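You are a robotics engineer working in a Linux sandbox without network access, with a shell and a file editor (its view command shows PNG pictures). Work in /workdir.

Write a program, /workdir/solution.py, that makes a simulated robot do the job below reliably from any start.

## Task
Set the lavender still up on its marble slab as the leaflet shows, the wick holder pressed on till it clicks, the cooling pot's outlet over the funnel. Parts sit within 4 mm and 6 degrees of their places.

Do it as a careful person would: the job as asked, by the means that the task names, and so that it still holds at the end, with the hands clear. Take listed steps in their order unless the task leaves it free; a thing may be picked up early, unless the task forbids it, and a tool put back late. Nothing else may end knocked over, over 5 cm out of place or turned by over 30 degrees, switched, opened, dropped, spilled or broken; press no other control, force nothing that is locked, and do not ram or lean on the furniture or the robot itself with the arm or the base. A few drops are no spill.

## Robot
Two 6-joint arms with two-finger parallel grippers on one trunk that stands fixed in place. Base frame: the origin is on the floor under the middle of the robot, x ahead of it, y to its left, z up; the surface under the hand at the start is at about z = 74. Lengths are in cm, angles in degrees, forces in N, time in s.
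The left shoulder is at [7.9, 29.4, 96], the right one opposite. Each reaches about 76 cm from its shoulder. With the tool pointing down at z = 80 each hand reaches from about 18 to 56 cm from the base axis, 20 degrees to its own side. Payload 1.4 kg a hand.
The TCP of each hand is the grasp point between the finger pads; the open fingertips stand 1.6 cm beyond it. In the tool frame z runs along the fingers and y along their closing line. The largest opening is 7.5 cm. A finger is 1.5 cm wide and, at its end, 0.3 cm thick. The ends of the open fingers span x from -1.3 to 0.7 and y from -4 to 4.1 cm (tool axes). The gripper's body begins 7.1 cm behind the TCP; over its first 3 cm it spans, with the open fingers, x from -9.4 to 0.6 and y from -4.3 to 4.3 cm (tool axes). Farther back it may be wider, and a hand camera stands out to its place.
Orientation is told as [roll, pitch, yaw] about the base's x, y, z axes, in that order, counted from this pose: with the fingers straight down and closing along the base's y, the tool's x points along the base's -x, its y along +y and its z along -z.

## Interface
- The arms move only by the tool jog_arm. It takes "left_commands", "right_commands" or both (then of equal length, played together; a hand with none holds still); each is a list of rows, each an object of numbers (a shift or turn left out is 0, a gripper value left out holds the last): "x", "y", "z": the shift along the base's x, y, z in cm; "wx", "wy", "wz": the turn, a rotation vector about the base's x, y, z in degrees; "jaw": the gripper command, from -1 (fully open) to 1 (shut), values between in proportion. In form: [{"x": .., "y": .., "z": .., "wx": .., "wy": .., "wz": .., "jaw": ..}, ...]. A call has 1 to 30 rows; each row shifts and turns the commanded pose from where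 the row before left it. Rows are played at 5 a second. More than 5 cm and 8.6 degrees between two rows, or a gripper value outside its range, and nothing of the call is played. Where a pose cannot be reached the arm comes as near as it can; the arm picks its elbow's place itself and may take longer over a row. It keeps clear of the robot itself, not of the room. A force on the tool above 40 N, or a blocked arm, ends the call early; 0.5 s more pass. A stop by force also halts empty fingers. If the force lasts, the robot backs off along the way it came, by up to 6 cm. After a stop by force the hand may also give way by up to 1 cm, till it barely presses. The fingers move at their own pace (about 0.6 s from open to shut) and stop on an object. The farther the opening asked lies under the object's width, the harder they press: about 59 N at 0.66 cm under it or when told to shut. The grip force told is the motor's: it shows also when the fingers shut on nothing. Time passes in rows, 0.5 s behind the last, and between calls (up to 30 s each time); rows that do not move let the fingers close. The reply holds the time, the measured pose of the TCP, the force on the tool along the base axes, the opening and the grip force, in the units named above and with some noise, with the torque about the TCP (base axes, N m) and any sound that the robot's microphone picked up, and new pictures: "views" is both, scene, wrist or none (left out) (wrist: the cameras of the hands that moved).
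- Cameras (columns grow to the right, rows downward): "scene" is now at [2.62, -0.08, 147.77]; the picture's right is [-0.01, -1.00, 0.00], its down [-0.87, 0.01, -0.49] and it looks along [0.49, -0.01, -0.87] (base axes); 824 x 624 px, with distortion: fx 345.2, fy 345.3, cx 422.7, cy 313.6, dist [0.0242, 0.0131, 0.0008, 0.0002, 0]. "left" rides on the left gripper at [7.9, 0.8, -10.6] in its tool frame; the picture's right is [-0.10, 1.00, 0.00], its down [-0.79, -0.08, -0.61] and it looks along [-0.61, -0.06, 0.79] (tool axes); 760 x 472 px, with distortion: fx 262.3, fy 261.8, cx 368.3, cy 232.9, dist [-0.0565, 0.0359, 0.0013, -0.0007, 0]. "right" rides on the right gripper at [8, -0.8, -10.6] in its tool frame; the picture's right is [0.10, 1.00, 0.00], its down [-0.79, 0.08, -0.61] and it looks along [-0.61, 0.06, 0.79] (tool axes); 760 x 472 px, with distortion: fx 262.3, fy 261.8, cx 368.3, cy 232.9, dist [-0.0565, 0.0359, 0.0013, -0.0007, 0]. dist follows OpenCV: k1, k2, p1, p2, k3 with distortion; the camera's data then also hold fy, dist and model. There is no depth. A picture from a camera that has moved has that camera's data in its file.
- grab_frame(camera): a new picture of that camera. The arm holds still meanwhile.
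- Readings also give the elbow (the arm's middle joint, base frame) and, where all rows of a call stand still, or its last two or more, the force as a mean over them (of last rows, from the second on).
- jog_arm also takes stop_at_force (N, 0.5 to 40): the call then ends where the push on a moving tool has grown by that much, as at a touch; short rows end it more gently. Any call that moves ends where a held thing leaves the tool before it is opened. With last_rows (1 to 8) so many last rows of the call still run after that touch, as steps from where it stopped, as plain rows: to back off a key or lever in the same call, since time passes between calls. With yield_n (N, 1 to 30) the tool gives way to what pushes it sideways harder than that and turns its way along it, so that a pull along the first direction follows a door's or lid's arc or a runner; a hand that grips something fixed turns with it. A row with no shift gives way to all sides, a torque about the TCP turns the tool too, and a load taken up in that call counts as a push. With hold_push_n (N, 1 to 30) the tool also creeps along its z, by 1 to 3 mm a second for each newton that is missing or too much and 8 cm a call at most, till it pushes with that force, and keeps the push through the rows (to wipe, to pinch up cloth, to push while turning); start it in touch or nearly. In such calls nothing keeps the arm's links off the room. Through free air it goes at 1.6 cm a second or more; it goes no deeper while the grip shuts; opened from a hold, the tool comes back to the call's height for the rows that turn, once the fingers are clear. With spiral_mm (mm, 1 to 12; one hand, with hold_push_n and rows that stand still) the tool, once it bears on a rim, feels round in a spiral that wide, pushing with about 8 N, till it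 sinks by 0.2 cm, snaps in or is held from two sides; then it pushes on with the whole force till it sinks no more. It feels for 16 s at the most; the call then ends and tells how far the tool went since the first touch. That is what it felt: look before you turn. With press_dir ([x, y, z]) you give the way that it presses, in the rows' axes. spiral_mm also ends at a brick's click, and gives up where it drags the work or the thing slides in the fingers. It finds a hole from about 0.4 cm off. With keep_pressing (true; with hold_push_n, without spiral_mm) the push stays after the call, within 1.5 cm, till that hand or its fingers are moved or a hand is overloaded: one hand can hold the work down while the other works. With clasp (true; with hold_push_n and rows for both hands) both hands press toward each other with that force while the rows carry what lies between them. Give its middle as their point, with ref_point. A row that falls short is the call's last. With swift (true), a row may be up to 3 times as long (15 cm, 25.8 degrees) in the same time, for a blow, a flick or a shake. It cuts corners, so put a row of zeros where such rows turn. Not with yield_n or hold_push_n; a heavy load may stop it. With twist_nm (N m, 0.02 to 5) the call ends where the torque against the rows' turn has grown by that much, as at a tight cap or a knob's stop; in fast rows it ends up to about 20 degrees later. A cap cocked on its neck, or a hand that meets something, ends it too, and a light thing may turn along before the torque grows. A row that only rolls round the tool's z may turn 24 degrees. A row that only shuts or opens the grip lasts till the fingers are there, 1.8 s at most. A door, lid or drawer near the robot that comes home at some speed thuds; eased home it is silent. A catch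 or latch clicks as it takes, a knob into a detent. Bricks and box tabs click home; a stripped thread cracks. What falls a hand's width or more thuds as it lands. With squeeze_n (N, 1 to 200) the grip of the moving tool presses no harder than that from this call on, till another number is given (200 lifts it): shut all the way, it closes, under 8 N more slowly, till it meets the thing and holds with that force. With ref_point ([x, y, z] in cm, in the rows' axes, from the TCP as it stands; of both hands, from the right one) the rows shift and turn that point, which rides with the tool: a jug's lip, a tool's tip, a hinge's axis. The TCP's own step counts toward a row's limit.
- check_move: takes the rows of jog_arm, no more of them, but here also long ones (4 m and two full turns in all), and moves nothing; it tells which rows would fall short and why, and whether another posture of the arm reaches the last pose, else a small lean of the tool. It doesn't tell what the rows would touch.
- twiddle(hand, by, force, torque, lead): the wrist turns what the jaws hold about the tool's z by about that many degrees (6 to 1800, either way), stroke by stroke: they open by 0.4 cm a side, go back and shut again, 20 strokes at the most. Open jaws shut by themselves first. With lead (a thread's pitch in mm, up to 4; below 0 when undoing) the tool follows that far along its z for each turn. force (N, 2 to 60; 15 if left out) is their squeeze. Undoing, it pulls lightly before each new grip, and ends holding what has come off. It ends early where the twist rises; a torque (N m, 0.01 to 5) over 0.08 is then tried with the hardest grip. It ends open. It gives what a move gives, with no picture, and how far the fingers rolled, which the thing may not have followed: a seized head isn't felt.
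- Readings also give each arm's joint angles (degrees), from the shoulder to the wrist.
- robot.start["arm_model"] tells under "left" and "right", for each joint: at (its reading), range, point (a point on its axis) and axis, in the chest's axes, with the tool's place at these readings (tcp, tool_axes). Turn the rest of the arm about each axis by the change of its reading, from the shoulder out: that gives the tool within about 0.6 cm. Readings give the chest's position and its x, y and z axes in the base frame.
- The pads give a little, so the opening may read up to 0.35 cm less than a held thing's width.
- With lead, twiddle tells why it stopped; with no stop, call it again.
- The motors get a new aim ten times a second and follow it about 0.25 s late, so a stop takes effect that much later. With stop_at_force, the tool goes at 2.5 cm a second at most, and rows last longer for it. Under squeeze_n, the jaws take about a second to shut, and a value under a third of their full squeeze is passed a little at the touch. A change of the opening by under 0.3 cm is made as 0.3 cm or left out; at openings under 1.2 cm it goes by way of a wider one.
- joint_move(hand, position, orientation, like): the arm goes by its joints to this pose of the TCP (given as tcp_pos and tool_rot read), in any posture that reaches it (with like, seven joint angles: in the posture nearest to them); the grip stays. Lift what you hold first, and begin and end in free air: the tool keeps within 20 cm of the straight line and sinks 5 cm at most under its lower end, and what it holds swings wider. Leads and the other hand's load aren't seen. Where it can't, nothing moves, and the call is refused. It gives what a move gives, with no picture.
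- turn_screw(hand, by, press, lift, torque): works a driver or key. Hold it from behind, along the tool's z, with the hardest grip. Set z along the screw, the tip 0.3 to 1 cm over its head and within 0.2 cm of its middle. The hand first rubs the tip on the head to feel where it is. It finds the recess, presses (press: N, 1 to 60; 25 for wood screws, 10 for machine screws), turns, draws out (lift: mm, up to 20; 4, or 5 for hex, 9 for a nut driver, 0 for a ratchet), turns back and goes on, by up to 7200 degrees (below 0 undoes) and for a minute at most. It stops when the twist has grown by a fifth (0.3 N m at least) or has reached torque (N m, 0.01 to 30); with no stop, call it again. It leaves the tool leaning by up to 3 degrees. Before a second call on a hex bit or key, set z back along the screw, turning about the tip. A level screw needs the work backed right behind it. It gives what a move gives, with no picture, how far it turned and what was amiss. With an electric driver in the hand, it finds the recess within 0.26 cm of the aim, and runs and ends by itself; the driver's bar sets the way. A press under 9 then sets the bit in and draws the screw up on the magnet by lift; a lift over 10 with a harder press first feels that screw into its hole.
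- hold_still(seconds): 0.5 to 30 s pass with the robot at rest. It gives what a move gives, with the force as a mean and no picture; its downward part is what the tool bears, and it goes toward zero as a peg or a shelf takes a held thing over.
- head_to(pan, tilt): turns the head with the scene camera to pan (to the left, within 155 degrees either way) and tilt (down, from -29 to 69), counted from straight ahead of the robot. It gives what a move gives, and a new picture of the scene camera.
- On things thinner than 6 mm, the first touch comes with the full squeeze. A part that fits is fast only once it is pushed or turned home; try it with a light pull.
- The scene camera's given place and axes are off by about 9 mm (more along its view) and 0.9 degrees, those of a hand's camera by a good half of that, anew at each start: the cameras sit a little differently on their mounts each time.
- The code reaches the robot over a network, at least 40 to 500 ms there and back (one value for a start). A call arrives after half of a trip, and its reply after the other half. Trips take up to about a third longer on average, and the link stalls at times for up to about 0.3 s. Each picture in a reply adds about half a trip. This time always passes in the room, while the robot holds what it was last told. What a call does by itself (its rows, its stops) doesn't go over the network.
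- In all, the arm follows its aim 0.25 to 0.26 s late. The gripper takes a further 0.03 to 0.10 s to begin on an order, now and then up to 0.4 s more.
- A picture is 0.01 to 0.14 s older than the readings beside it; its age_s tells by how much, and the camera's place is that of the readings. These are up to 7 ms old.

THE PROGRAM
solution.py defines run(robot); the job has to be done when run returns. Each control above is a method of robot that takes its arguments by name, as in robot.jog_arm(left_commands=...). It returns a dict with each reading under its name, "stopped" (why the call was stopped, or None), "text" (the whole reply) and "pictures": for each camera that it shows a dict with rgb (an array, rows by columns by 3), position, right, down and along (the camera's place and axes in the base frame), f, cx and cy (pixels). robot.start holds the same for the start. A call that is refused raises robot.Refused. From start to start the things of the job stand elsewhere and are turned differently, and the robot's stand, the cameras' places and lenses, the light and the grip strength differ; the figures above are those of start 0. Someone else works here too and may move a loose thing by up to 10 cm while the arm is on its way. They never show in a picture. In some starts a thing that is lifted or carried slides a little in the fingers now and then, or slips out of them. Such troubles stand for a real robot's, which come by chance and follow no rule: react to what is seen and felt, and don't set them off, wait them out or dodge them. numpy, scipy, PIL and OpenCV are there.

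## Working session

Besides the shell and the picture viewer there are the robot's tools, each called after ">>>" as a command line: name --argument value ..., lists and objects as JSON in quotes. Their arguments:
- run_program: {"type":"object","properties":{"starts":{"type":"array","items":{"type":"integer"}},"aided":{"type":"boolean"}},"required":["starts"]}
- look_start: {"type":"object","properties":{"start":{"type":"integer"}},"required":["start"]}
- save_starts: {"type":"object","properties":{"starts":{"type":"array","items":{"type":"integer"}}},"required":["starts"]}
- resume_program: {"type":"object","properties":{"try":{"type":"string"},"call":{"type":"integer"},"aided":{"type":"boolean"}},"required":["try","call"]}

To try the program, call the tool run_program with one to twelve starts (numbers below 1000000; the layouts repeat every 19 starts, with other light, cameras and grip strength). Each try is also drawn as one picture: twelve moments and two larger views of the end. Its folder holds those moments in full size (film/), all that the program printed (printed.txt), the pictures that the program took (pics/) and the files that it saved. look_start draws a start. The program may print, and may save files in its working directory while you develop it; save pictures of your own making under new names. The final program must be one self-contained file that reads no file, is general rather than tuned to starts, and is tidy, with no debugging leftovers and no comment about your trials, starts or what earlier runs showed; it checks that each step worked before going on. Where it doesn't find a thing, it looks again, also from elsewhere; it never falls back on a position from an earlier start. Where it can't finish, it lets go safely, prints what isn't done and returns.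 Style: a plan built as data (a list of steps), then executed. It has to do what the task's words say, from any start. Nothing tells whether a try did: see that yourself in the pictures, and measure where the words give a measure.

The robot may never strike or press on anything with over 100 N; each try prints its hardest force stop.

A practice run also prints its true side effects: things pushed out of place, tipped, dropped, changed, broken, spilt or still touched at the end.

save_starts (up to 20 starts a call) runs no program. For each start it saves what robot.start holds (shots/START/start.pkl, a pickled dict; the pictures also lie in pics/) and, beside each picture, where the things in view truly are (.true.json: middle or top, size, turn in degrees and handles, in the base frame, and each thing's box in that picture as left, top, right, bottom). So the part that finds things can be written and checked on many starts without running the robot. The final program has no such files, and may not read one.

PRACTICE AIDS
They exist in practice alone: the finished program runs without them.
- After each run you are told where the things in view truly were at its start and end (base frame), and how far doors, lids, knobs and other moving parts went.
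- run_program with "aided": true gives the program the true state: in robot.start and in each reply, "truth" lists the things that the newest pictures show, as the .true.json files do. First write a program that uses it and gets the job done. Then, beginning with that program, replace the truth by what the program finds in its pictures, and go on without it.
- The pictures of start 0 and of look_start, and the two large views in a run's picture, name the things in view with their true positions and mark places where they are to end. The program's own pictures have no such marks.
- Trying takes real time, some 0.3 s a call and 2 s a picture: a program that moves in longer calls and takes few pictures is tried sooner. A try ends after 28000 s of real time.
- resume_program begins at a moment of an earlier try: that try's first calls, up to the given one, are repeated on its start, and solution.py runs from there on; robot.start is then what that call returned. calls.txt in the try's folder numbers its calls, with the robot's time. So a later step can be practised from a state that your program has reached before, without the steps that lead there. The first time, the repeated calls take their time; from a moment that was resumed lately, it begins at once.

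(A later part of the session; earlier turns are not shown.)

View /workdir/pics/a.png

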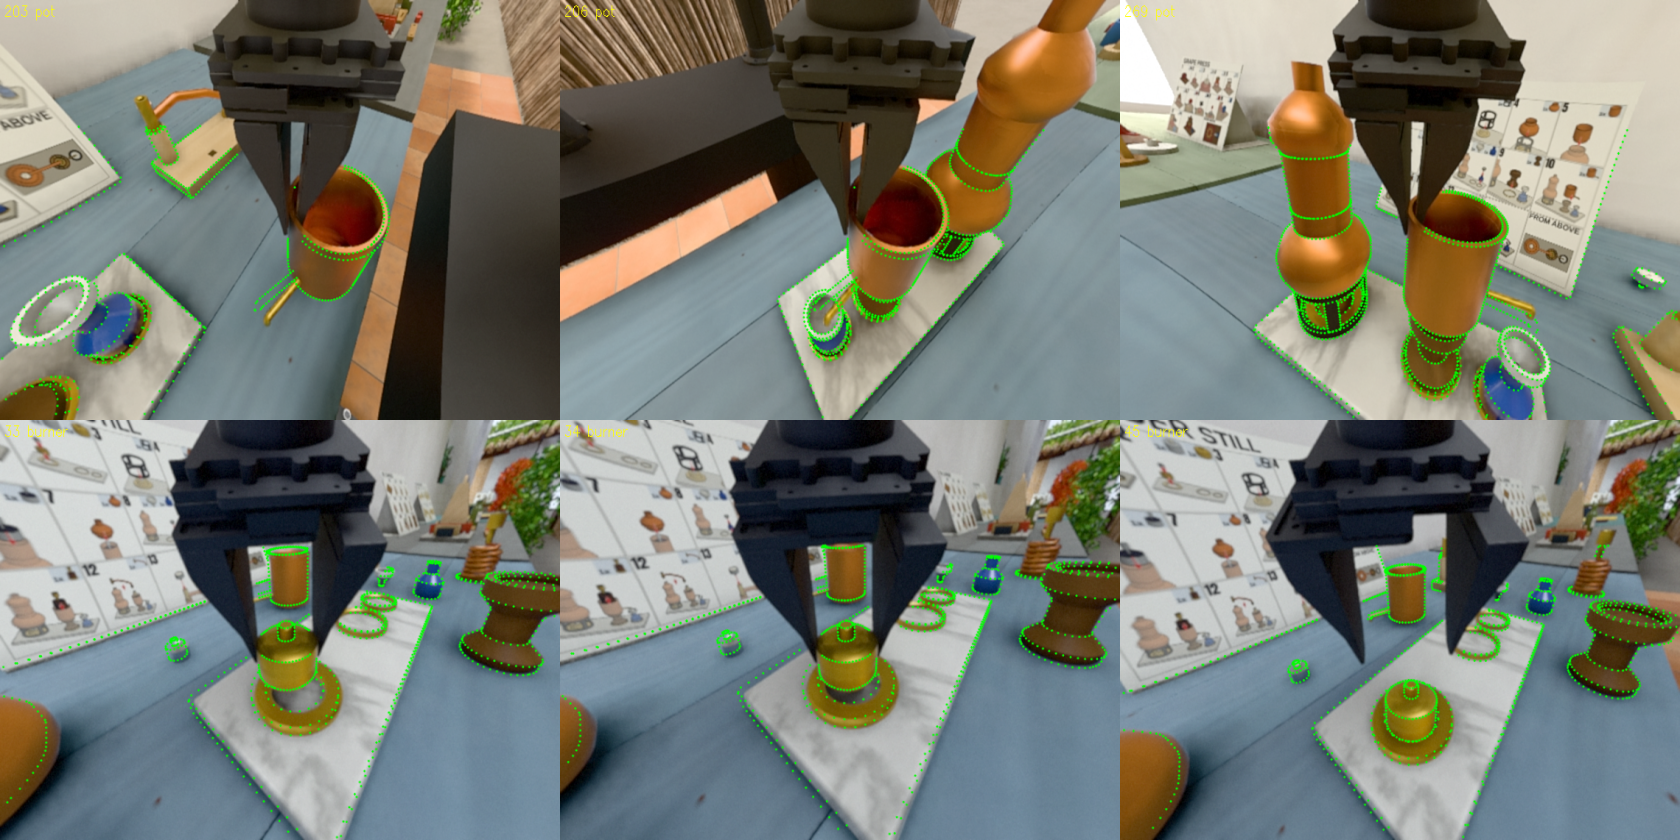

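```bash
cd /workdir/dev && wc -l src/*.py && cat src/10_geometry.py src/20_arm.py src/30_kit.py
```

```text
   291 src/10_geometry.py
   117 src/20_arm.py
   175 src/30_kit.py
   222 src/40_sight.py
    88 src/42_fit.py
   134 src/45_find.py
   131 src/50_belief.py
   120 src/55_scene.py
   174 src/60_control.py
    96 src/70_plan.py
   157 src/72_grips.py
   366 src/80_job.py
  2071 total
"""Sets the lavender still up on its marble slab, step by step as the leaflet shows.

The head camera finds the parts by colour and outline. The hand cameras then fit the edges of
the parts' shapes; a Kalman filter turns these fits into the poses of the parts and into the
errors of the arms and cameras. Every part is gripped, carried along a checked route, lined up
with its seat by sight, set down and looked at again before the next one is begun.

Lengths are in cm. Poses are 4 x 4 matrices, joint angles are in degrees.
"""
from collections import Counter
from contextlib import suppress
from dataclasses import dataclass, replace
from functools import cache, cached_property
from itertools import islice, product

import cv2
import numpy as np
from numpy.lib.stride_tricks import sliding_window_view
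from scipy.linalg import block_diag
from scipy.ndimage import gaussian_filter1d, map_coordinates
from scipy.optimize import linear_sum_assignment
from scipy.sparse.csgraph import dijkstra
from scipy.spatial.transform import Rotation

TABLE = 74.0
UP = np.array([0.0, 0.0, 1.0])
LEVEL = np.array([1.0, 1.0, 0.0])


class Trouble(Exception):
    """An action did not work; the step may be tried again."""


# ------------------------------------------------------------------------------ rigid motions

def norm(v):
    return np.sqrt(np.sum(np.square(v), axis=-1))


def unit(v):
    return v / (norm(v)[..., None] + 1e-12)


def skew(v):
    return np.array([[0, -v[2], v[1]], [v[2], 0, -v[0]], [-v[1], v[0], 0]], float)


def rotation(vector):
    return cv2.Rodrigues(np.asarray(vector, float))[0]


def rotation_vector(matrix):
    return Rotation.from_matrix(matrix).as_rotvec()


def pose(at=(0, 0, 0), axes=np.eye(3)):
    at = np.asarray(at, float)
    result = np.zeros(np.broadcast_shapes(at.shape[:-1], axes.shape[:-2]) + (4, 4))
    result[..., :3, :3], result[..., :3, 3], result[..., 3, 3] = axes, at, 1
    return result


def about(axis, degrees):
    """Rotation matrices about one axis, for one angle or many."""
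    angle, k = np.radians(degrees)[..., None, None], skew(axis)
    return np.eye(3) + np.sin(angle) * k + (1 - np.cos(angle)) * (k @ k)


def standing(at, yaw=0.0):
    return pose(at, about(UP, yaw))


def raised(frames, height):
    result = frames + np.zeros(np.shape(height) + (4, 4))
    result[..., 2, 3] += height
    return result


def apply(frame, points):
    return points @ np.swapaxes(frame[..., :3, :3], -1, -2) + frame[..., None, :3, 3]


def local(frame, points):
    return (points - frame[:3, 3]) @ frame[:3, :3]


def nudged(frame, motion):
    """The frame shifted by motion[:3] and turned by motion[3:] about its own origin."""
    return pose(frame[:3, 3] + motion[:3], rotation(motion[3:]) @ frame[:3, :3])


def motion_between(start, end):
    return np.r_[end[:3, 3] - start[:3, 3], rotation_vector(end[:3, :3] @ start[:3, :3].T)]


def carried(lever):
    """Maps the small motion of a point of a rigid body to that of a point a lever further."""
    result = np.eye(6)
    result[:3, 3:] = -skew(lever)
    return result


def heading(vector):
    return np.degrees(np.arctan2(vector[..., 1], vector[..., 0]))


def lean(frame):
    return np.degrees(np.arccos(np.clip(frame[..., 2, 2], -1, 1)))


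def wrapped(angle, period=360.0):
    return (angle + period / 2) % period - period / 2


# ------------------------------------------------------------------------------------- shapes

AT_FOOT = 0.3
GRAZING = 0.7


class Lathe:
    """A body of revolution. Its profile runs anticlockwise through (r, z) or (r, z, weight).

    The weight tells how well the crease at that corner shows in pictures; unless it is given,
    only sharp corners show. Outlines always show, but shadows blur them at the foot.
    """
    CELL, BORDER = 0.1, 11.0

    def __init__(self, paint, profile, frame=np.eye(4), clarity=1.0):
        self.paint, self.frame, self.clarity = paint, frame, clarity
        self.rz = np.array([corner[:2] for corner in profile], float)
        self.run = np.diff(self.rz, axis=0)
        self.normal = unit(self.run[:, ::-1] * [1, -1])
        around = np.vstack([self.normal[-1], self.normal, self.normal[0]])
        sharp = np.sum(around[:-1] * around[1:], axis=1) < 0.5
        self.crease = np.array([c[2] if len(c) > 2 else s for c, s in zip(profile, sharp)], float)
        self.floor = self.rz[:, 1].min() - self.BORDER
        self.field = None

    def edges(self, eye, gap):
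        """Points, directions and weights of the creases and outlines that face the eye."""
        reach, azimuth = np.hypot(eye[0], eye[1]), np.arctan2(eye[1], eye[0])
        level = np.sum(self.normal * (self.rz[:-1] - [0, eye[2]]), axis=1)
        rows = [np.zeros((0, 7))]
        for i, (r, z) in enumerate(self.rz[:-1]):
            if r > 0 and self.crease[i] >= 0:
                count = max(12, int(2 * np.pi * r / gap))
                a = (np.arange(count) + 0.5) * 2 * np.pi / count
                before, after = (self.normal[j, 0] * reach * np.cos(a) > level[j] for j in (i - 1, i))
                weight = ((before ^ after) + (before & after) * self.crease[i]) * (1 if z else AT_FOOT)
                cos, sin = np.cos(a + azimuth), np.sin(a + azimuth)
                rows.append(np.c_[r * cos, r * sin, z + 0 * a, -sin, cos, 0 * a, weight])
            if abs(level[i]) < self.normal[i, 0] * reach:
                count = max(1, round(norm(self.run[i]) / gap))
                rs, zs = (self.rz[i] + (np.arange(count)[:, None] + 0.5) / count * self.run[i]).T
                dr, dz = unit(self.run[i])
                for a in azimuth + np.array([1, -1]) * np.arccos(level[i] / (self.normal[i, 0] * reach)):
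                    tail = np.tile([dr * np.cos(a), dr * np.sin(a), dz, GRAZING], (count, 1))
                    rows.append(np.c_[rs * np.cos(a), rs * np.sin(a), zs, tail])
        return np.vstack(rows)

    def hides(self, points, eye):
        ray, length = unit(eye - points), norm(eye - points)[:, None]
        rise = np.where(abs(self.run[:, 1]) < 1e-4, 1e-4, self.run[:, 1])
        slope = self.run[:, 0] / rise
        r0, r1 = self.rz[:-1, 0] + slope * (points[:, 2:] - self.rz[:-1, 1]), slope * ray[:, 2:]
        a = np.sum(ray[:, :2] ** 2, axis=1)[:, None] - r1 * r1 + 1e-12
        b = np.sum(points[:, :2] * ray[:, :2], axis=1)[:, None] - r0 * r1
        square = b * b - a * (np.sum(points[:, :2] ** 2, axis=1)[:, None] - r0 * r0)
        hit = np.zeros(len(points), bool)
        for sign in (1, -1):
            t = (sign * np.sqrt(np.maximum(square, 0)) - b) / a
            share = (points[:, 2:] + t * ray[:, 2:] - self.rz[:-1, 1]) / rise
            hit |= ((square > 1e-7) & (t > 0.06) & (t < length) & (share >= 0) & (share <= 1)).any(1)
        return hit

    def distance(self, points):
        if self.field is None:
            corners = (self.rz - [0, self.floor]) / self.CELL
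            inside = np.zeros(np.ceil(corners.max(0) + self.BORDER / self.CELL).astype(int)[::-1], np.uint8)
            cv2.fillPoly(inside, [np.round(corners * 16).astype(np.int32)], 1, shift=4)
            self.field = self.CELL * (cv2.distanceTransform(1 - inside, cv2.DIST_L2, 0)
                                      - cv2.distanceTransform(inside, cv2.DIST_L2, 0))
        cells = np.array([points[:, 2] - self.floor, norm(points[:, :2])]) / self.CELL
        return map_coordinates(self.field, cells, order=1, mode="nearest")

    def skin(self, gap):
        """Points spread over the surface."""
        rows = []
        for corner, run in zip(self.rz, self.run):
            count = int(norm(run) / gap) + 1
            for r, z in corner + (np.arange(count)[:, None] + 0.5) / count * run:
                a = np.linspace(0, 2 * np.pi, int(2 * np.pi * r / gap) + 3, endpoint=False) + 7 * z
                rows.append(np.c_[r * np.cos(a), r * np.sin(a), z + 0 * a])
        return np.vstack(rows)


def rod(paint, start, end, radius):
    run = np.subtract(end, start, dtype=float)
    axis = np.cross(UP, run)
    frame = pose(start, rotation(unit(axis + [1e-9, 0, 0]) * np.arctan2(norm(axis), run[2])))
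    return Lathe(paint, [(0, 0), (radius, 0, -1), (radius, norm(run), -1), (0, norm(run))], frame)


def tube(paint, bends, radius):
    return [rod(paint, (a[0], 0, a[1]), (b[0], 0, b[1]), radius) for a, b in zip(bends, bends[1:])]


def ring(paint, inner, outer, low, high, x=0.0, crease=1.0, clarity=1.0):
    corners = [(inner, low), (outer, low), (outer, high), (inner, high), (inner, low)]
    return Lathe(paint, [(r, z, crease) for r, z in corners], pose((x, 0, 0)), clarity)


class Block:
    """A box between two corners."""

    def __init__(self, paint, low, high, frame=np.eye(4), crease=1.0, clarity=1.0):
        self.paint, self.frame, self.crease, self.clarity = paint, frame, crease, clarity
        self.low, self.high = np.array(low, float), np.array(high, float)

    def edges(self, eye, gap):
        rows = []
        faces = ((self.low, eye < self.low), (self.high, eye > self.high))
        for axis, (first, first_shows), (second, second_shows) in product(range(3), faces, faces):
            start, direction = self.low.copy(), np.eye(3)[axis]
            start[axis - 1], start[axis - 2] = first[axis - 1], second[axis - 2]
            length = (self.high - self.low)[axis]
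            count = int(length / gap) + 1
            points = start + (np.arange(count)[:, None] + 0.5) / count * length * direction
            weight = (0, 1, self.crease)[int(first_shows[axis - 1]) + int(second_shows[axis - 2])]
            rows.append(np.c_[points, np.tile(np.r_[direction, weight * (1 if start[2] else AT_FOOT)], (count, 1))])
        return np.vstack(rows)

    def hides(self, points, eye):
        ray = eye - points + 1e-9
        a, b = (self.low + 0.02 - points) / ray, (self.high - 0.02 - points) / ray
        enter, leave = np.minimum(a, b).max(1), np.maximum(a, b).min(1)
        return (enter < leave) & (leave > 0) & (enter < 1)

    def distance(self, points):
        beyond = np.maximum(self.low - points, points - self.high)
        return norm(np.maximum(beyond, 0)) + np.minimum(beyond.max(1), 0)

    def skin(self, gap):
        ticks = [np.linspace(a, b, int((b - a) / gap) + 2) for a, b in zip(self.low, self.high)]
        points = np.array(list(product(*ticks)))
        return points[self.distance(points) > -1e-6]


class Part:
    """A rigid thing made of shapes, with the ways in which it may be gripped.

    Its origin lies under its upright axis. Turning it about that axis by `period` degrees
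    changes nothing; 0 stands for a round part. It is found by its `paint` around the point
    `mark`, and it goes into its seat by its `feet`. Its `tip` is the point that shows its yaw.
    Its `weight` is in N. If it falls over, it comes to lie at a tilt of `topples` degrees.
    """

    def __init__(self, paint, shapes, grips=(), weight=0.0, period=0, feet=((0, 0, 0),), mark=None, tip=None,
                 topples=None):
        self.paint, self.shapes, self.grips, self.weight, self.period = paint, shapes, grips, weight, period
        self.feet, self.tip, self.topples = np.array(feet, float), tip, topples
        self.skin = np.vstack([apply(shape.frame, shape.skin(1.5)) for shape in shapes])
        self.height = self.skin[:, 2].max()
        self.middle = (self.skin.min(0) + self.skin.max(0)) / 2
        self.radius = norm(self.skin - self.middle).max()
        self.mark = self.middle if mark is None else np.array(mark, float)

    def resting(self, tilt=0.0):
        """Its pose on a level top at the origin, with its mark right above that."""
        axes = about((0, 1, 0), tilt)
        lowest = min(apply(pose(axes=axes) @ shape.frame, shape.skin(0.15))[:, 2].min() for shape in self.shapes) if tilt else 0
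        return pose(np.r_[-(axes @ self.mark)[:2], -lowest], axes)

    def edges(self, eye, gap):
        rows = []
        for shape in self.shapes:
            found = shape.edges(local(shape.frame, eye), gap)
            rows.append(np.c_[apply(shape.frame, found[:, :3]), found[:, 3:6] @ shape.frame[:3, :3].T,
                              found[:, 6] * shape.clarity])
        rows = np.vstack(rows)
        rows = rows[rows[:, 6] > 0.01]
        return rows[~self.hides(rows[:, :3], eye)]

    def hides(self, points, eye):
        return np.any([s.hides(local(s.frame, points), local(s.frame, eye)) for s in self.shapes], axis=0)

    def distance(self, points):
        return np.min([s.distance(local(s.frame, points)) for s in self.shapes], axis=0)


# ---------------------------------------------------------------------------------- arm model

SIDES = {"left": 1, "right": -1}
JOINT_LOW = np.array([-143, -83, 25, -84, 8, -113])
JOINT_HIGH = np.array([168, 113, 165, 84, 172, 113])
STRAIGHT_AHEAD = np.array([0, 0, 90, 0, 90, 0])
POINTING_DOWN = np.diag([-1.0, 1.0, -1.0])
WIDEST = 7.5
PAD = np.array([-0.2, 0, 0.9])
FINGERTIP = np.array([(0.7, 0, 1.85), (-0.55, 0, 1.85)])
MOUNTS = {"left": pose((7.95, 0.78, -10.59), rotation((-0.4964, -0.5471, 1.6018))),
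          "right": pose((7.97, -0.76, -10.58), rotation((-0.5333, -0.4837, 1.4157)))}
# One finger's outline as its camera sees it: x, y outward from the pad, z in the tool frame.
FINGER = np.array([(-4.8, 0.02, -4.2), (-1.6, 0, 0.47), (-0.52, 0, 1.58), (0.48, 0, 1.56),
                   (0.57, 0.21, 1.49), (0.6, 0.68, -1.24), (0.58, 1.89, -4.07)])


def aim(azimuth, pitch):
    """Tool axes with a level closing line, leaning by pitch from straight down toward azimuth."""
    return about(UP, azimuth) @ about((0, -1, 0), pitch) @ POINTING_DOWN


def finger_spheres():
    rows = []
    for z in (1.65, 1.05, 0.3, -0.5, -1.4, -2.4, -3.5, -4.7, -6.0):
        radius = np.interp(z, (-6.0, -4.1, -1.3, 1.5), (1.5, 1.05, 0.42, 0.17))
        front, back = 0.7 - radius, np.interp(z, (-6.5, 0.4, 1.6), (-8.3, -1.5, -0.4)) + radius
        count = int((front - back) / max(0.6, 1.5 * radius)) + 2
        rows += [(x, radius, z, radius) for x in np.linspace(front, back, count)]
    return np.array(rows)


class Linkage:
    """The nominal kinematics of one arm, and spheres that fill its links."""

    def __init__(self, hand):
        self.side = side = SIDES[hand]
        self.base = np.array([6, 30 * side, 96.0])
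        self.pivots = self.base + [(0, 0, 0), (2, 0, 0), (2, 0, 26.4), (26.5, 0, 32.4), (33.9, 0, 32.4), (33.9, 0, 32.4)]
        self.axes = np.array([(0, 0, -side), (0, 1, 0), (0, 1, 0), (0, 1, 0), (0, 0, side), (-side, 0, 0)], float)
        self.tip = pose(self.base + (50.53, 0, 28), np.array([[0, 0, 1], [0, 1, 0], [-1, 0, 0.0]]))
        self.limbs = [(1, [(2, 0, z, 5) for z in (8, 14, 20)] + [(2, 0, 26.4, 6.5)]),
                      (2, [(x, 0, 32.4, 4.2) for x in (4, 9, 14, 18, 22, 26.5)]),
                      (3, [(33.9, 0, 39.4, 4.7), (30, 0, 36, 3)]),
                      (4, [(33.9, 0, 32.4, 4.0)])]
        camera = apply(MOUNTS[hand], np.array(list(product((-0.5, 0.5), (-0.5, 0.5), (-1.55, -0.55)))))
        stalk = np.linspace(camera.mean(0), (-2, 0, -13.5), 8)[1:]
        body = [(x, y, -8.4, 1.9) for x in (-1, -4.4, -7.8) for y in (-2.9, 0, 2.9)]
        self.hand = np.array(body + [(-4.4, 0, -11, 3.4), (-4.4, 0, -13.8, 3.4)]
                             + [(*point, 0.62) for point in np.vstack([camera, stalk])])
        self.finger = finger_spheres()
        self.limb_count = sum(len(rows) for _, rows in self.limbs)

    def frames(self, joints):
        """How each link has moved from the straight-ahead posture."""
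        result, frame = [], np.eye(4)
        for pivot, axis, angle in zip(self.pivots, self.axes, np.moveaxis(joints - STRAIGHT_AHEAD, -1, 0)):
            turn = about(axis, angle)
            frame = frame @ pose(pivot - turn @ pivot, turn)
            result.append(frame)
        return result

    def tool(self, joints):
        return self.frames(joints)[-1] @ self.tip

    def jacobian(self, joints, point):
        """The motion of a point that rides with the tool, for each degree of each joint."""
        frames = np.array(self.frames(joints))
        axes = np.einsum("jab,jb->ja", frames[:, :3, :3], self.axes)
        pivots = apply(frames, self.pivots[:, None])[:, 0]
        return np.radians(np.c_[np.cross(axes, point - pivots), axes].T)

    def weight_moments(self, joints):
        """The torque of the arm's own weight on each joint, in N m."""
        frames = self.frames(joints)
        links = ((1, (2, 0, 13), 14), (2, (14, 0, 30), 10), (3, (32, 0, 35), 4.5), (4, (34, 0, 32), 4), (5, (42, 0, 31.5), 7))
        return sum(-weight / 100 * np.degrees(self.jacobian(joints, apply(frames[k], self.base + at)[0])[2])
                   * (np.arange(6) <= k) for k, at, weight in links)

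    def solve(self, tools):
        """The joint angles for tool poses; NaN where they are out of reach."""
        x, z = tools[..., :3, 0], tools[..., :3, 2]
        wrist = tools[..., :3, 3] - 16.63 * z - 4.4 * x - self.base
        azimuth = heading(wrist)
        axes = about(UP, -azimuth) @ tools[..., :3, :3]
        swing = np.degrees(np.arcsin(np.clip(axes[..., 1, 2], -1, 1)))
        dip = np.arctan2(-axes[..., 2, 2], axes[..., 0, 2])
        rest = about(UP, -swing) @ about((0, 1, 0), -np.degrees(dip)) @ axes
        roll = np.degrees(np.arctan2(rest[..., 1, 0], -rest[..., 2, 0]))
        out, up = norm(wrist[..., :2]) - 2 - 7.4 * np.cos(dip), wrist[..., 2] + 7.4 * np.sin(dip)
        upper, lower = 26.4, np.hypot(24.5, 6)
        cosine = (out ** 2 + up ** 2 - upper ** 2 - lower ** 2) / (2 * upper * lower)
        bend = np.arccos(np.where(abs(cosine) <= 1, cosine, np.nan))
        shoulder = np.degrees(np.arctan2(out, up) - np.arctan2(lower * np.sin(bend), upper + lower * np.cos(bend)))
        elbow = np.degrees(bend + np.arctan2(6, 24.5))
        return np.stack([-self.side * azimuth, shoulder, elbow, np.degrees(dip) - shoulder - elbow + 90,
                         90 + self.side * swing, -self.side * roll], axis=-1)

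    def spheres(self, joints, opening, load=np.zeros((0, 3))):
        """Centres and radii: first the fingers, then a load given in the tool frame, hand, arm."""
        frames = self.frames(joints)
        finger = self.finger + [0, opening / 2, 0, 0]
        riding = np.vstack([finger, finger * [1, -1, 1, 1], np.c_[load, np.zeros(len(load))], self.hand])
        groups = [(frames[-1] @ self.tip, riding)]
        groups += [(frames[link], np.array(rows) + np.r_[self.base, 0]) for link, rows in self.limbs]
        return (np.concatenate([apply(frame, rows[:, :3]) for frame, rows in groups], axis=-2),
                np.concatenate([rows[:, 3] for _, rows in groups]))


def joint_room(joints):
    """Degrees left to the nearest joint limit; negative where a pose is out of reach."""
    return np.nan_to_num(np.minimum(joints - JOINT_LOW, JOINT_HIGH - joints).min(-1), nan=-1)


LINKAGES = {hand: Linkage(hand) for hand in SIDES}




# ------------------------------------------------------------------------------------ the kit

AZIMUTHS = np.arange(0, 360, 5.0)
PITCHES = np.array([-30, -15, 0, 15, 25, 35, 42, 47, 50, 52, 54, 56, 58, 59.5, 61, 65, 70, 75.0])


@dataclass(frozen=True)
class Grip:
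    """A grip across an upright band: its width, and how far down the fingertips reach.

    A pinch on a wall lies `beside` the part's axis by the wall's radius. A `meagre` grip
    catches only the top of the band with the pads' ends; it serves where no other can be reached.
    """
    width: float
    tips: float
    beside: float = 0.0
    squeeze: float = 60.0
    steepest: float = 75.0
    meagre: bool = False

    @property
    def opening(self):
        return min(self.width + 2.0, WIDEST)

    @cached_property
    def tools(self):
        """Tool poses in the part's frame, a row for each pitch and a column for each azimuth."""
        axes = aim(*np.meshgrid(AZIMUTHS, PITCHES[PITCHES <= self.steepest]))
        pad = PAD + (0, 0, 0.35 * self.meagre)
        height = self.tips - (axes[..., 2, :] @ (FINGERTIP - pad).T).min(-1)
        return pose(height[..., None] * UP + axes @ ((0, self.beside, 0) - pad), axes)


def wall_grips(width, tips, radius):
    return [Grip(width, tips, side * radius, steepest=50) for side in (1, -1)]


KIT = {
    "slab": Part("white", [
        Block("white", (-15.49, -6.78, 0), (15.49, 6.78, 1.33), crease=0.6),
        ring("brass", 2.42, 3.58, 1.33, 2, x=-9.3, crease=0.6),
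        ring("brass", 3.0, 3.21, 1.33, 2, x=4.21, crease=0.6),
        ring("brass", 2.32, 2.5, 1.33, 2, x=11.44, crease=0.6),
    ], period=360),
    "burner": Part("brass", [
        Lathe("brass", [(0, 0), (2.03, 0), (2.2, 0.18), (2.2, 2.07, 1), (1.76, 2.4), (0.6, 2.4, 0.5),
                        (0.6, 3.08), (0.48, 3.2, 0.4), (0, 3.2)]),
    ], [Grip(4.4, 1.0), Grip(4.4, 1.3, meagre=True)], weight=0.7, topples=90),
    "wick holder": Part("grey", [
        Lathe("steel", [(0, 0), (1.05, 0), (1.05, 1.3), (0, 1.3)]),
        ring("grey", 0, 1.05, 1.28, 1.3, clarity=0),
        Lathe("white", [(0, 1.3), (0.33, 1.3, 0.3), (0.33, 1.9), (0, 1.9)]),
    ], [Grip(2.1, 0.2), Grip(2.1, 0.55, meagre=True)], weight=0.1, topples=90),
    "trivet": Part("black", [
        *(ring("black", 3.85, 4.25, low, low + 0.97, crease=0.15) for low in (0, 4.83)),
        *(Block("black", (3.88, -0.68, 0.97), (4.17, 0.68, 4.83), standing((0, 0, 0), yaw), crease=0)
          for yaw in (45, 135, 225, 315)),
    ], wall_grips(0.5, 4.1, 4.03), weight=1.5, period=90),
    "boiler": Part("copper", [
        Lathe("copper", [(0, 0), (3.6, 0), (3.6, 0.72, 0), (4.45, 0.72, 0), (4.94, 1.98), (4.94, 3.13),
                         (4.21, 4.59), (2.9, 5.58, 1), (2.9, 7.4), (2.65, 7.4, 1), (2.56, 7.1),
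                         (2.56, 0.7, 0), (0, 0.7)]),
    ], [Grip(5.85, 5.8)], weight=2.3),
    "column": Part("copper", [
        Lathe("copper", [(1.87, 0, 0), (2.31, 0), (2.31, 1.2, 0), (2.88, 1.2), (2.88, 5.72), (2.64, 5.72, 1),
                         (2.56, 5.4), (2.56, 1.45, 0), (1.87, 1.45, 0), (1.87, 0, 0)]),
    ], [Grip(5.8, 3.4)], weight=0.7, topples=90),
    "sieve": Part("purple", [
        Lathe("steel", [(0, 0), (2.4, 0), (2.4, 2.8), (0.3, 2.8, 0), (0.3, 4.6, 0), (0.65, 4.6), (0.65, 6), (0, 6)]),
        ring("purple", 0.4, 2.1, 2.8, 2.9, clarity=0),
    ], [Grip(1.3, 4.4)], weight=0.4, topples=90),
    "dome": Part("copper", [
        Lathe("copper", [(0, 0), (2.3, 0), (2.3, 1, 0), (2.88, 1, 0), (3.39, 1.84), (3.39, 2.79),
                         (2.53, 3.91), (1.14, 4.98, 1), (1.14, 6.6), (0.83, 6.6, 0.3), (0.69, 6.4, 1),
                         (0.69, 5, 0), (0, 5)]),
    ], [Grip(2.32, 5.1)], weight=1.0),
    "flask": Part("blue", [
        Lathe("blue", [(0, 0), (1.9, 0), (2.1, 0.24), (2.1, 2.37, 0.7), (0.91, 3.46, 0.3), (0.93, 5), (0.7, 5, 0.5),
                       (0.59, 4.83), (0.59, 3, 0), (0, 3)]),
    ], [Grip(2.0, 3.55, squeeze=22)], weight=0.5, topples=90),
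    "funnel": Part("white", [
        Lathe("white", [(0, 0), (0.4, 0), (0.54, 0.22), (0.54, 0.9), (1.8, 2.1, 1), (1.8, 2.92),
                        (1.48, 2.92), (1.48, 2.13, 0.5), (0.15, 1.1), (0, 1.1)]),
    ], [Grip(3.6, 1.4, squeeze=22), Grip(3.6, 2.0, squeeze=22, meagre=True)], weight=0.1, topples=56),
    "pedestal": Part("walnut", [
        Lathe("walnut", [(0, 0), (2.66, 0), (2.79, 0.18), (2.79, 0.93, 0.7), (1.57, 2.16, 0.3), (1.57, 4.39),
                         (2.79, 5.59, 1), (2.79, 7), (2.23, 7, 0.3), (2.07, 6.8, 0.7), (2.07, 6.41, 0.5), (0, 6.41)]),
    ], [Grip(5.6, 5.1)], weight=0.95, topples=90),
    "pot": Part("copper", [
        Lathe("copper", [(0, 0), (1.9, 0), (1.9, 0.6, 0), (3.42, 0.6), (3.42, 7.2), (3.53, 7.53), (3.2, 7.53, 1),
                         (3.13, 7.2), (3.13, 0.9, 0), (0, 0.9)]),
        *tube("brass", [(3.3, 1.96), (6.9, 1.74), (7.2, 1.45), (7.2, 1)], 0.28),
    ], wall_grips(0.45, 5.4, 3.27), weight=1.3, period=360, mark=(0, 0, 3.8), tip=(6, 0, 2.2)),
    "coil": Part("copper", [
        Lathe("brass", [(0, 0), (3, 0), (3, 0.28, 0.5), (0, 0.28)]),
        ring("copper", 1.6, 2.45, 0.28, 6.2, clarity=0),
        rod("brass", (0, 0, 6.2), (0, 0, 8.42), 0.48),
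        Lathe("brass", [(0, 8.42), (1.14, 8.42), (1.14, 10.5), (0.83, 10.5, 0.3), (0.69, 10.3, 1),
                        (0.69, 9, 0), (0, 9)]),
    ], [Grip(2.3, 8.35)], weight=1.1, topples=95),
    "pipe": Part("copper", [
        Lathe("brass", [(0, 4.7), (0.45, 4.7), (0.57, 4.9), (0.57, 5.88, 0), (1.03, 5.88, 0.3), (1.03, 6.26),
                        (0.77, 6.26, 0), (0.77, 9.48), (0.48, 9.48, 0.5), (0.48, 8.2, 0), (0, 8.2)]),
        Lathe("brass", [(0, 0), (0.45, 0), (0.57, 0.2), (0.57, 1.18, 0), (1.03, 1.18, 0.3), (1.03, 1.7), (0, 1.7)],
              pose((13.52, 0, 0))),
        *tube("copper", [(0.3, 7.16), (4.54, 7.87), (10.32, 6.19), (13.08, 4.68), (13.54, 3.8), (13.52, 1.7)], 0.55),
    ], [Grip(1.6, 6.7), Grip(1.6, 7.95)], weight=1.0, period=360, feet=[(0, 0, 4.7), (13.52, 0, 0)], tip=(14.2, 0, 3)),
    "thermometer": Part("white", [
        Lathe("steel", [(0, 0), (0.16, 0), (0.27, 0.2), (0.27, 1.2, 0), (1.49, 1.2), (1.48, 2.3), (0, 2.3)]),
        ring("white", 0, 1.4, 2.29, 2.31, clarity=0),
    ], [Grip(3.05, 0.7, squeeze=22), Grip(3.05, 1.45, squeeze=22, meagre=True)], weight=0.25, topples=42),
    "pipe rest": Part("wood", [
        Block("wood", (-2.25, -7.02, 0), (15.78, 2.0, 1.76), crease=0.5),
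        Lathe("wood", [(0, 1.76), (1.27, 1.76, 0), (1.27, 6.48), (0, 6.48)]),
    ], period=360, mark=(6.75, -2.5, 1.76)),
    "leaflet": Part("white", [
        Block("white", (-21, 0, 0.1), (21, 0.3, 30.6), pose(axes=about((1, 0, 0), -29.0))),
        Block("card", (-17, 10, 0), (17, 19.3, 14), clarity=0),
    ], period=360, mark=(0, 3, 5)),
}


@dataclass(frozen=True)
class Step:
    """Puts a part on its seat, a point in the frame of what it stands on, `depth` deep in it.

    On its way down it has to come `over` things of that height. A part with a second foot
    has that `also` in another part. `turn` is its yaw against the slab, the pipe rest or, on
    the bare table, the robot. The play in a wide seat is used to keep the stack `plumb` over
    that point of the slab. A `snug` part binds in its seat as long as it is held; it is let go
    as soon as its foot is in, and slides home.
    """
    part: str
    onto: str
    seat: tuple
    depth: float
    over: float = 0.0
    clicks: bool = False
    also: str = ""
    turn: float = 0.0
    plumb: tuple = ()
    snug: bool = False

    @property
    def approach(self):
        """The height above the seat from which the part goes straight down."""
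        return max(self.depth, self.over) + 2.0

    @property
    def entered(self):
        """The height above the seat under which the part is surely in, and may be let go."""
        return self.depth - 0.08 if self.snug else np.clip(0.45 * self.depth, 0.3, 0.6)


FIRE_RING, COOLER_RING, FLASK_RING = (-9.3, 0, 1.36), (4.21, 0, 1.36), (11.44, 0, 1.36)
PLAN = [
    Step("burner", "slab", FIRE_RING, 0.64),
    Step("wick holder", "burner", (0, 0, 2.4), 0.8, clicks=True),
    Step("trivet", "slab", FIRE_RING, 0.64, over=4.3),
    Step("boiler", "trivet", (0, 0, 5.06), 0.74, plumb=FIRE_RING),
    Step("column", "boiler", (0, 0, 6.17), 1.2, plumb=FIRE_RING),
    Step("sieve", "column", (0, 0, 1.48), 4.25),
    Step("dome", "column", (0, 0, 4.72), 1.0, over=2.8, plumb=FIRE_RING),
    Step("flask", "slab", FLASK_RING, 0.64),
    Step("funnel", "flask", (0, 0, 3.82), 1.18, snug=True),
    Step("pedestal", "slab", COOLER_RING, 0.64),
    Step("pot", "pedestal", (0, 0, 6.41), 0.6, plumb=COOLER_RING),
    Step("coil", "pot", (0, 0, 0.92), 6.6, plumb=COOLER_RING),
    Step("pipe", "dome", (0, 0, 0.7), 1.2, also="coil"),
    Step("thermometer", "pipe", (0, 0, 8.33), 1.15),
]
PIPE_AT_REST = Step("pipe", "pipe rest", (0, 0, 0.6), 1.2)
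PIPE_TURNS = (0, 20, -40, 40, -60, 60, -90, 90, 120, -120)
```

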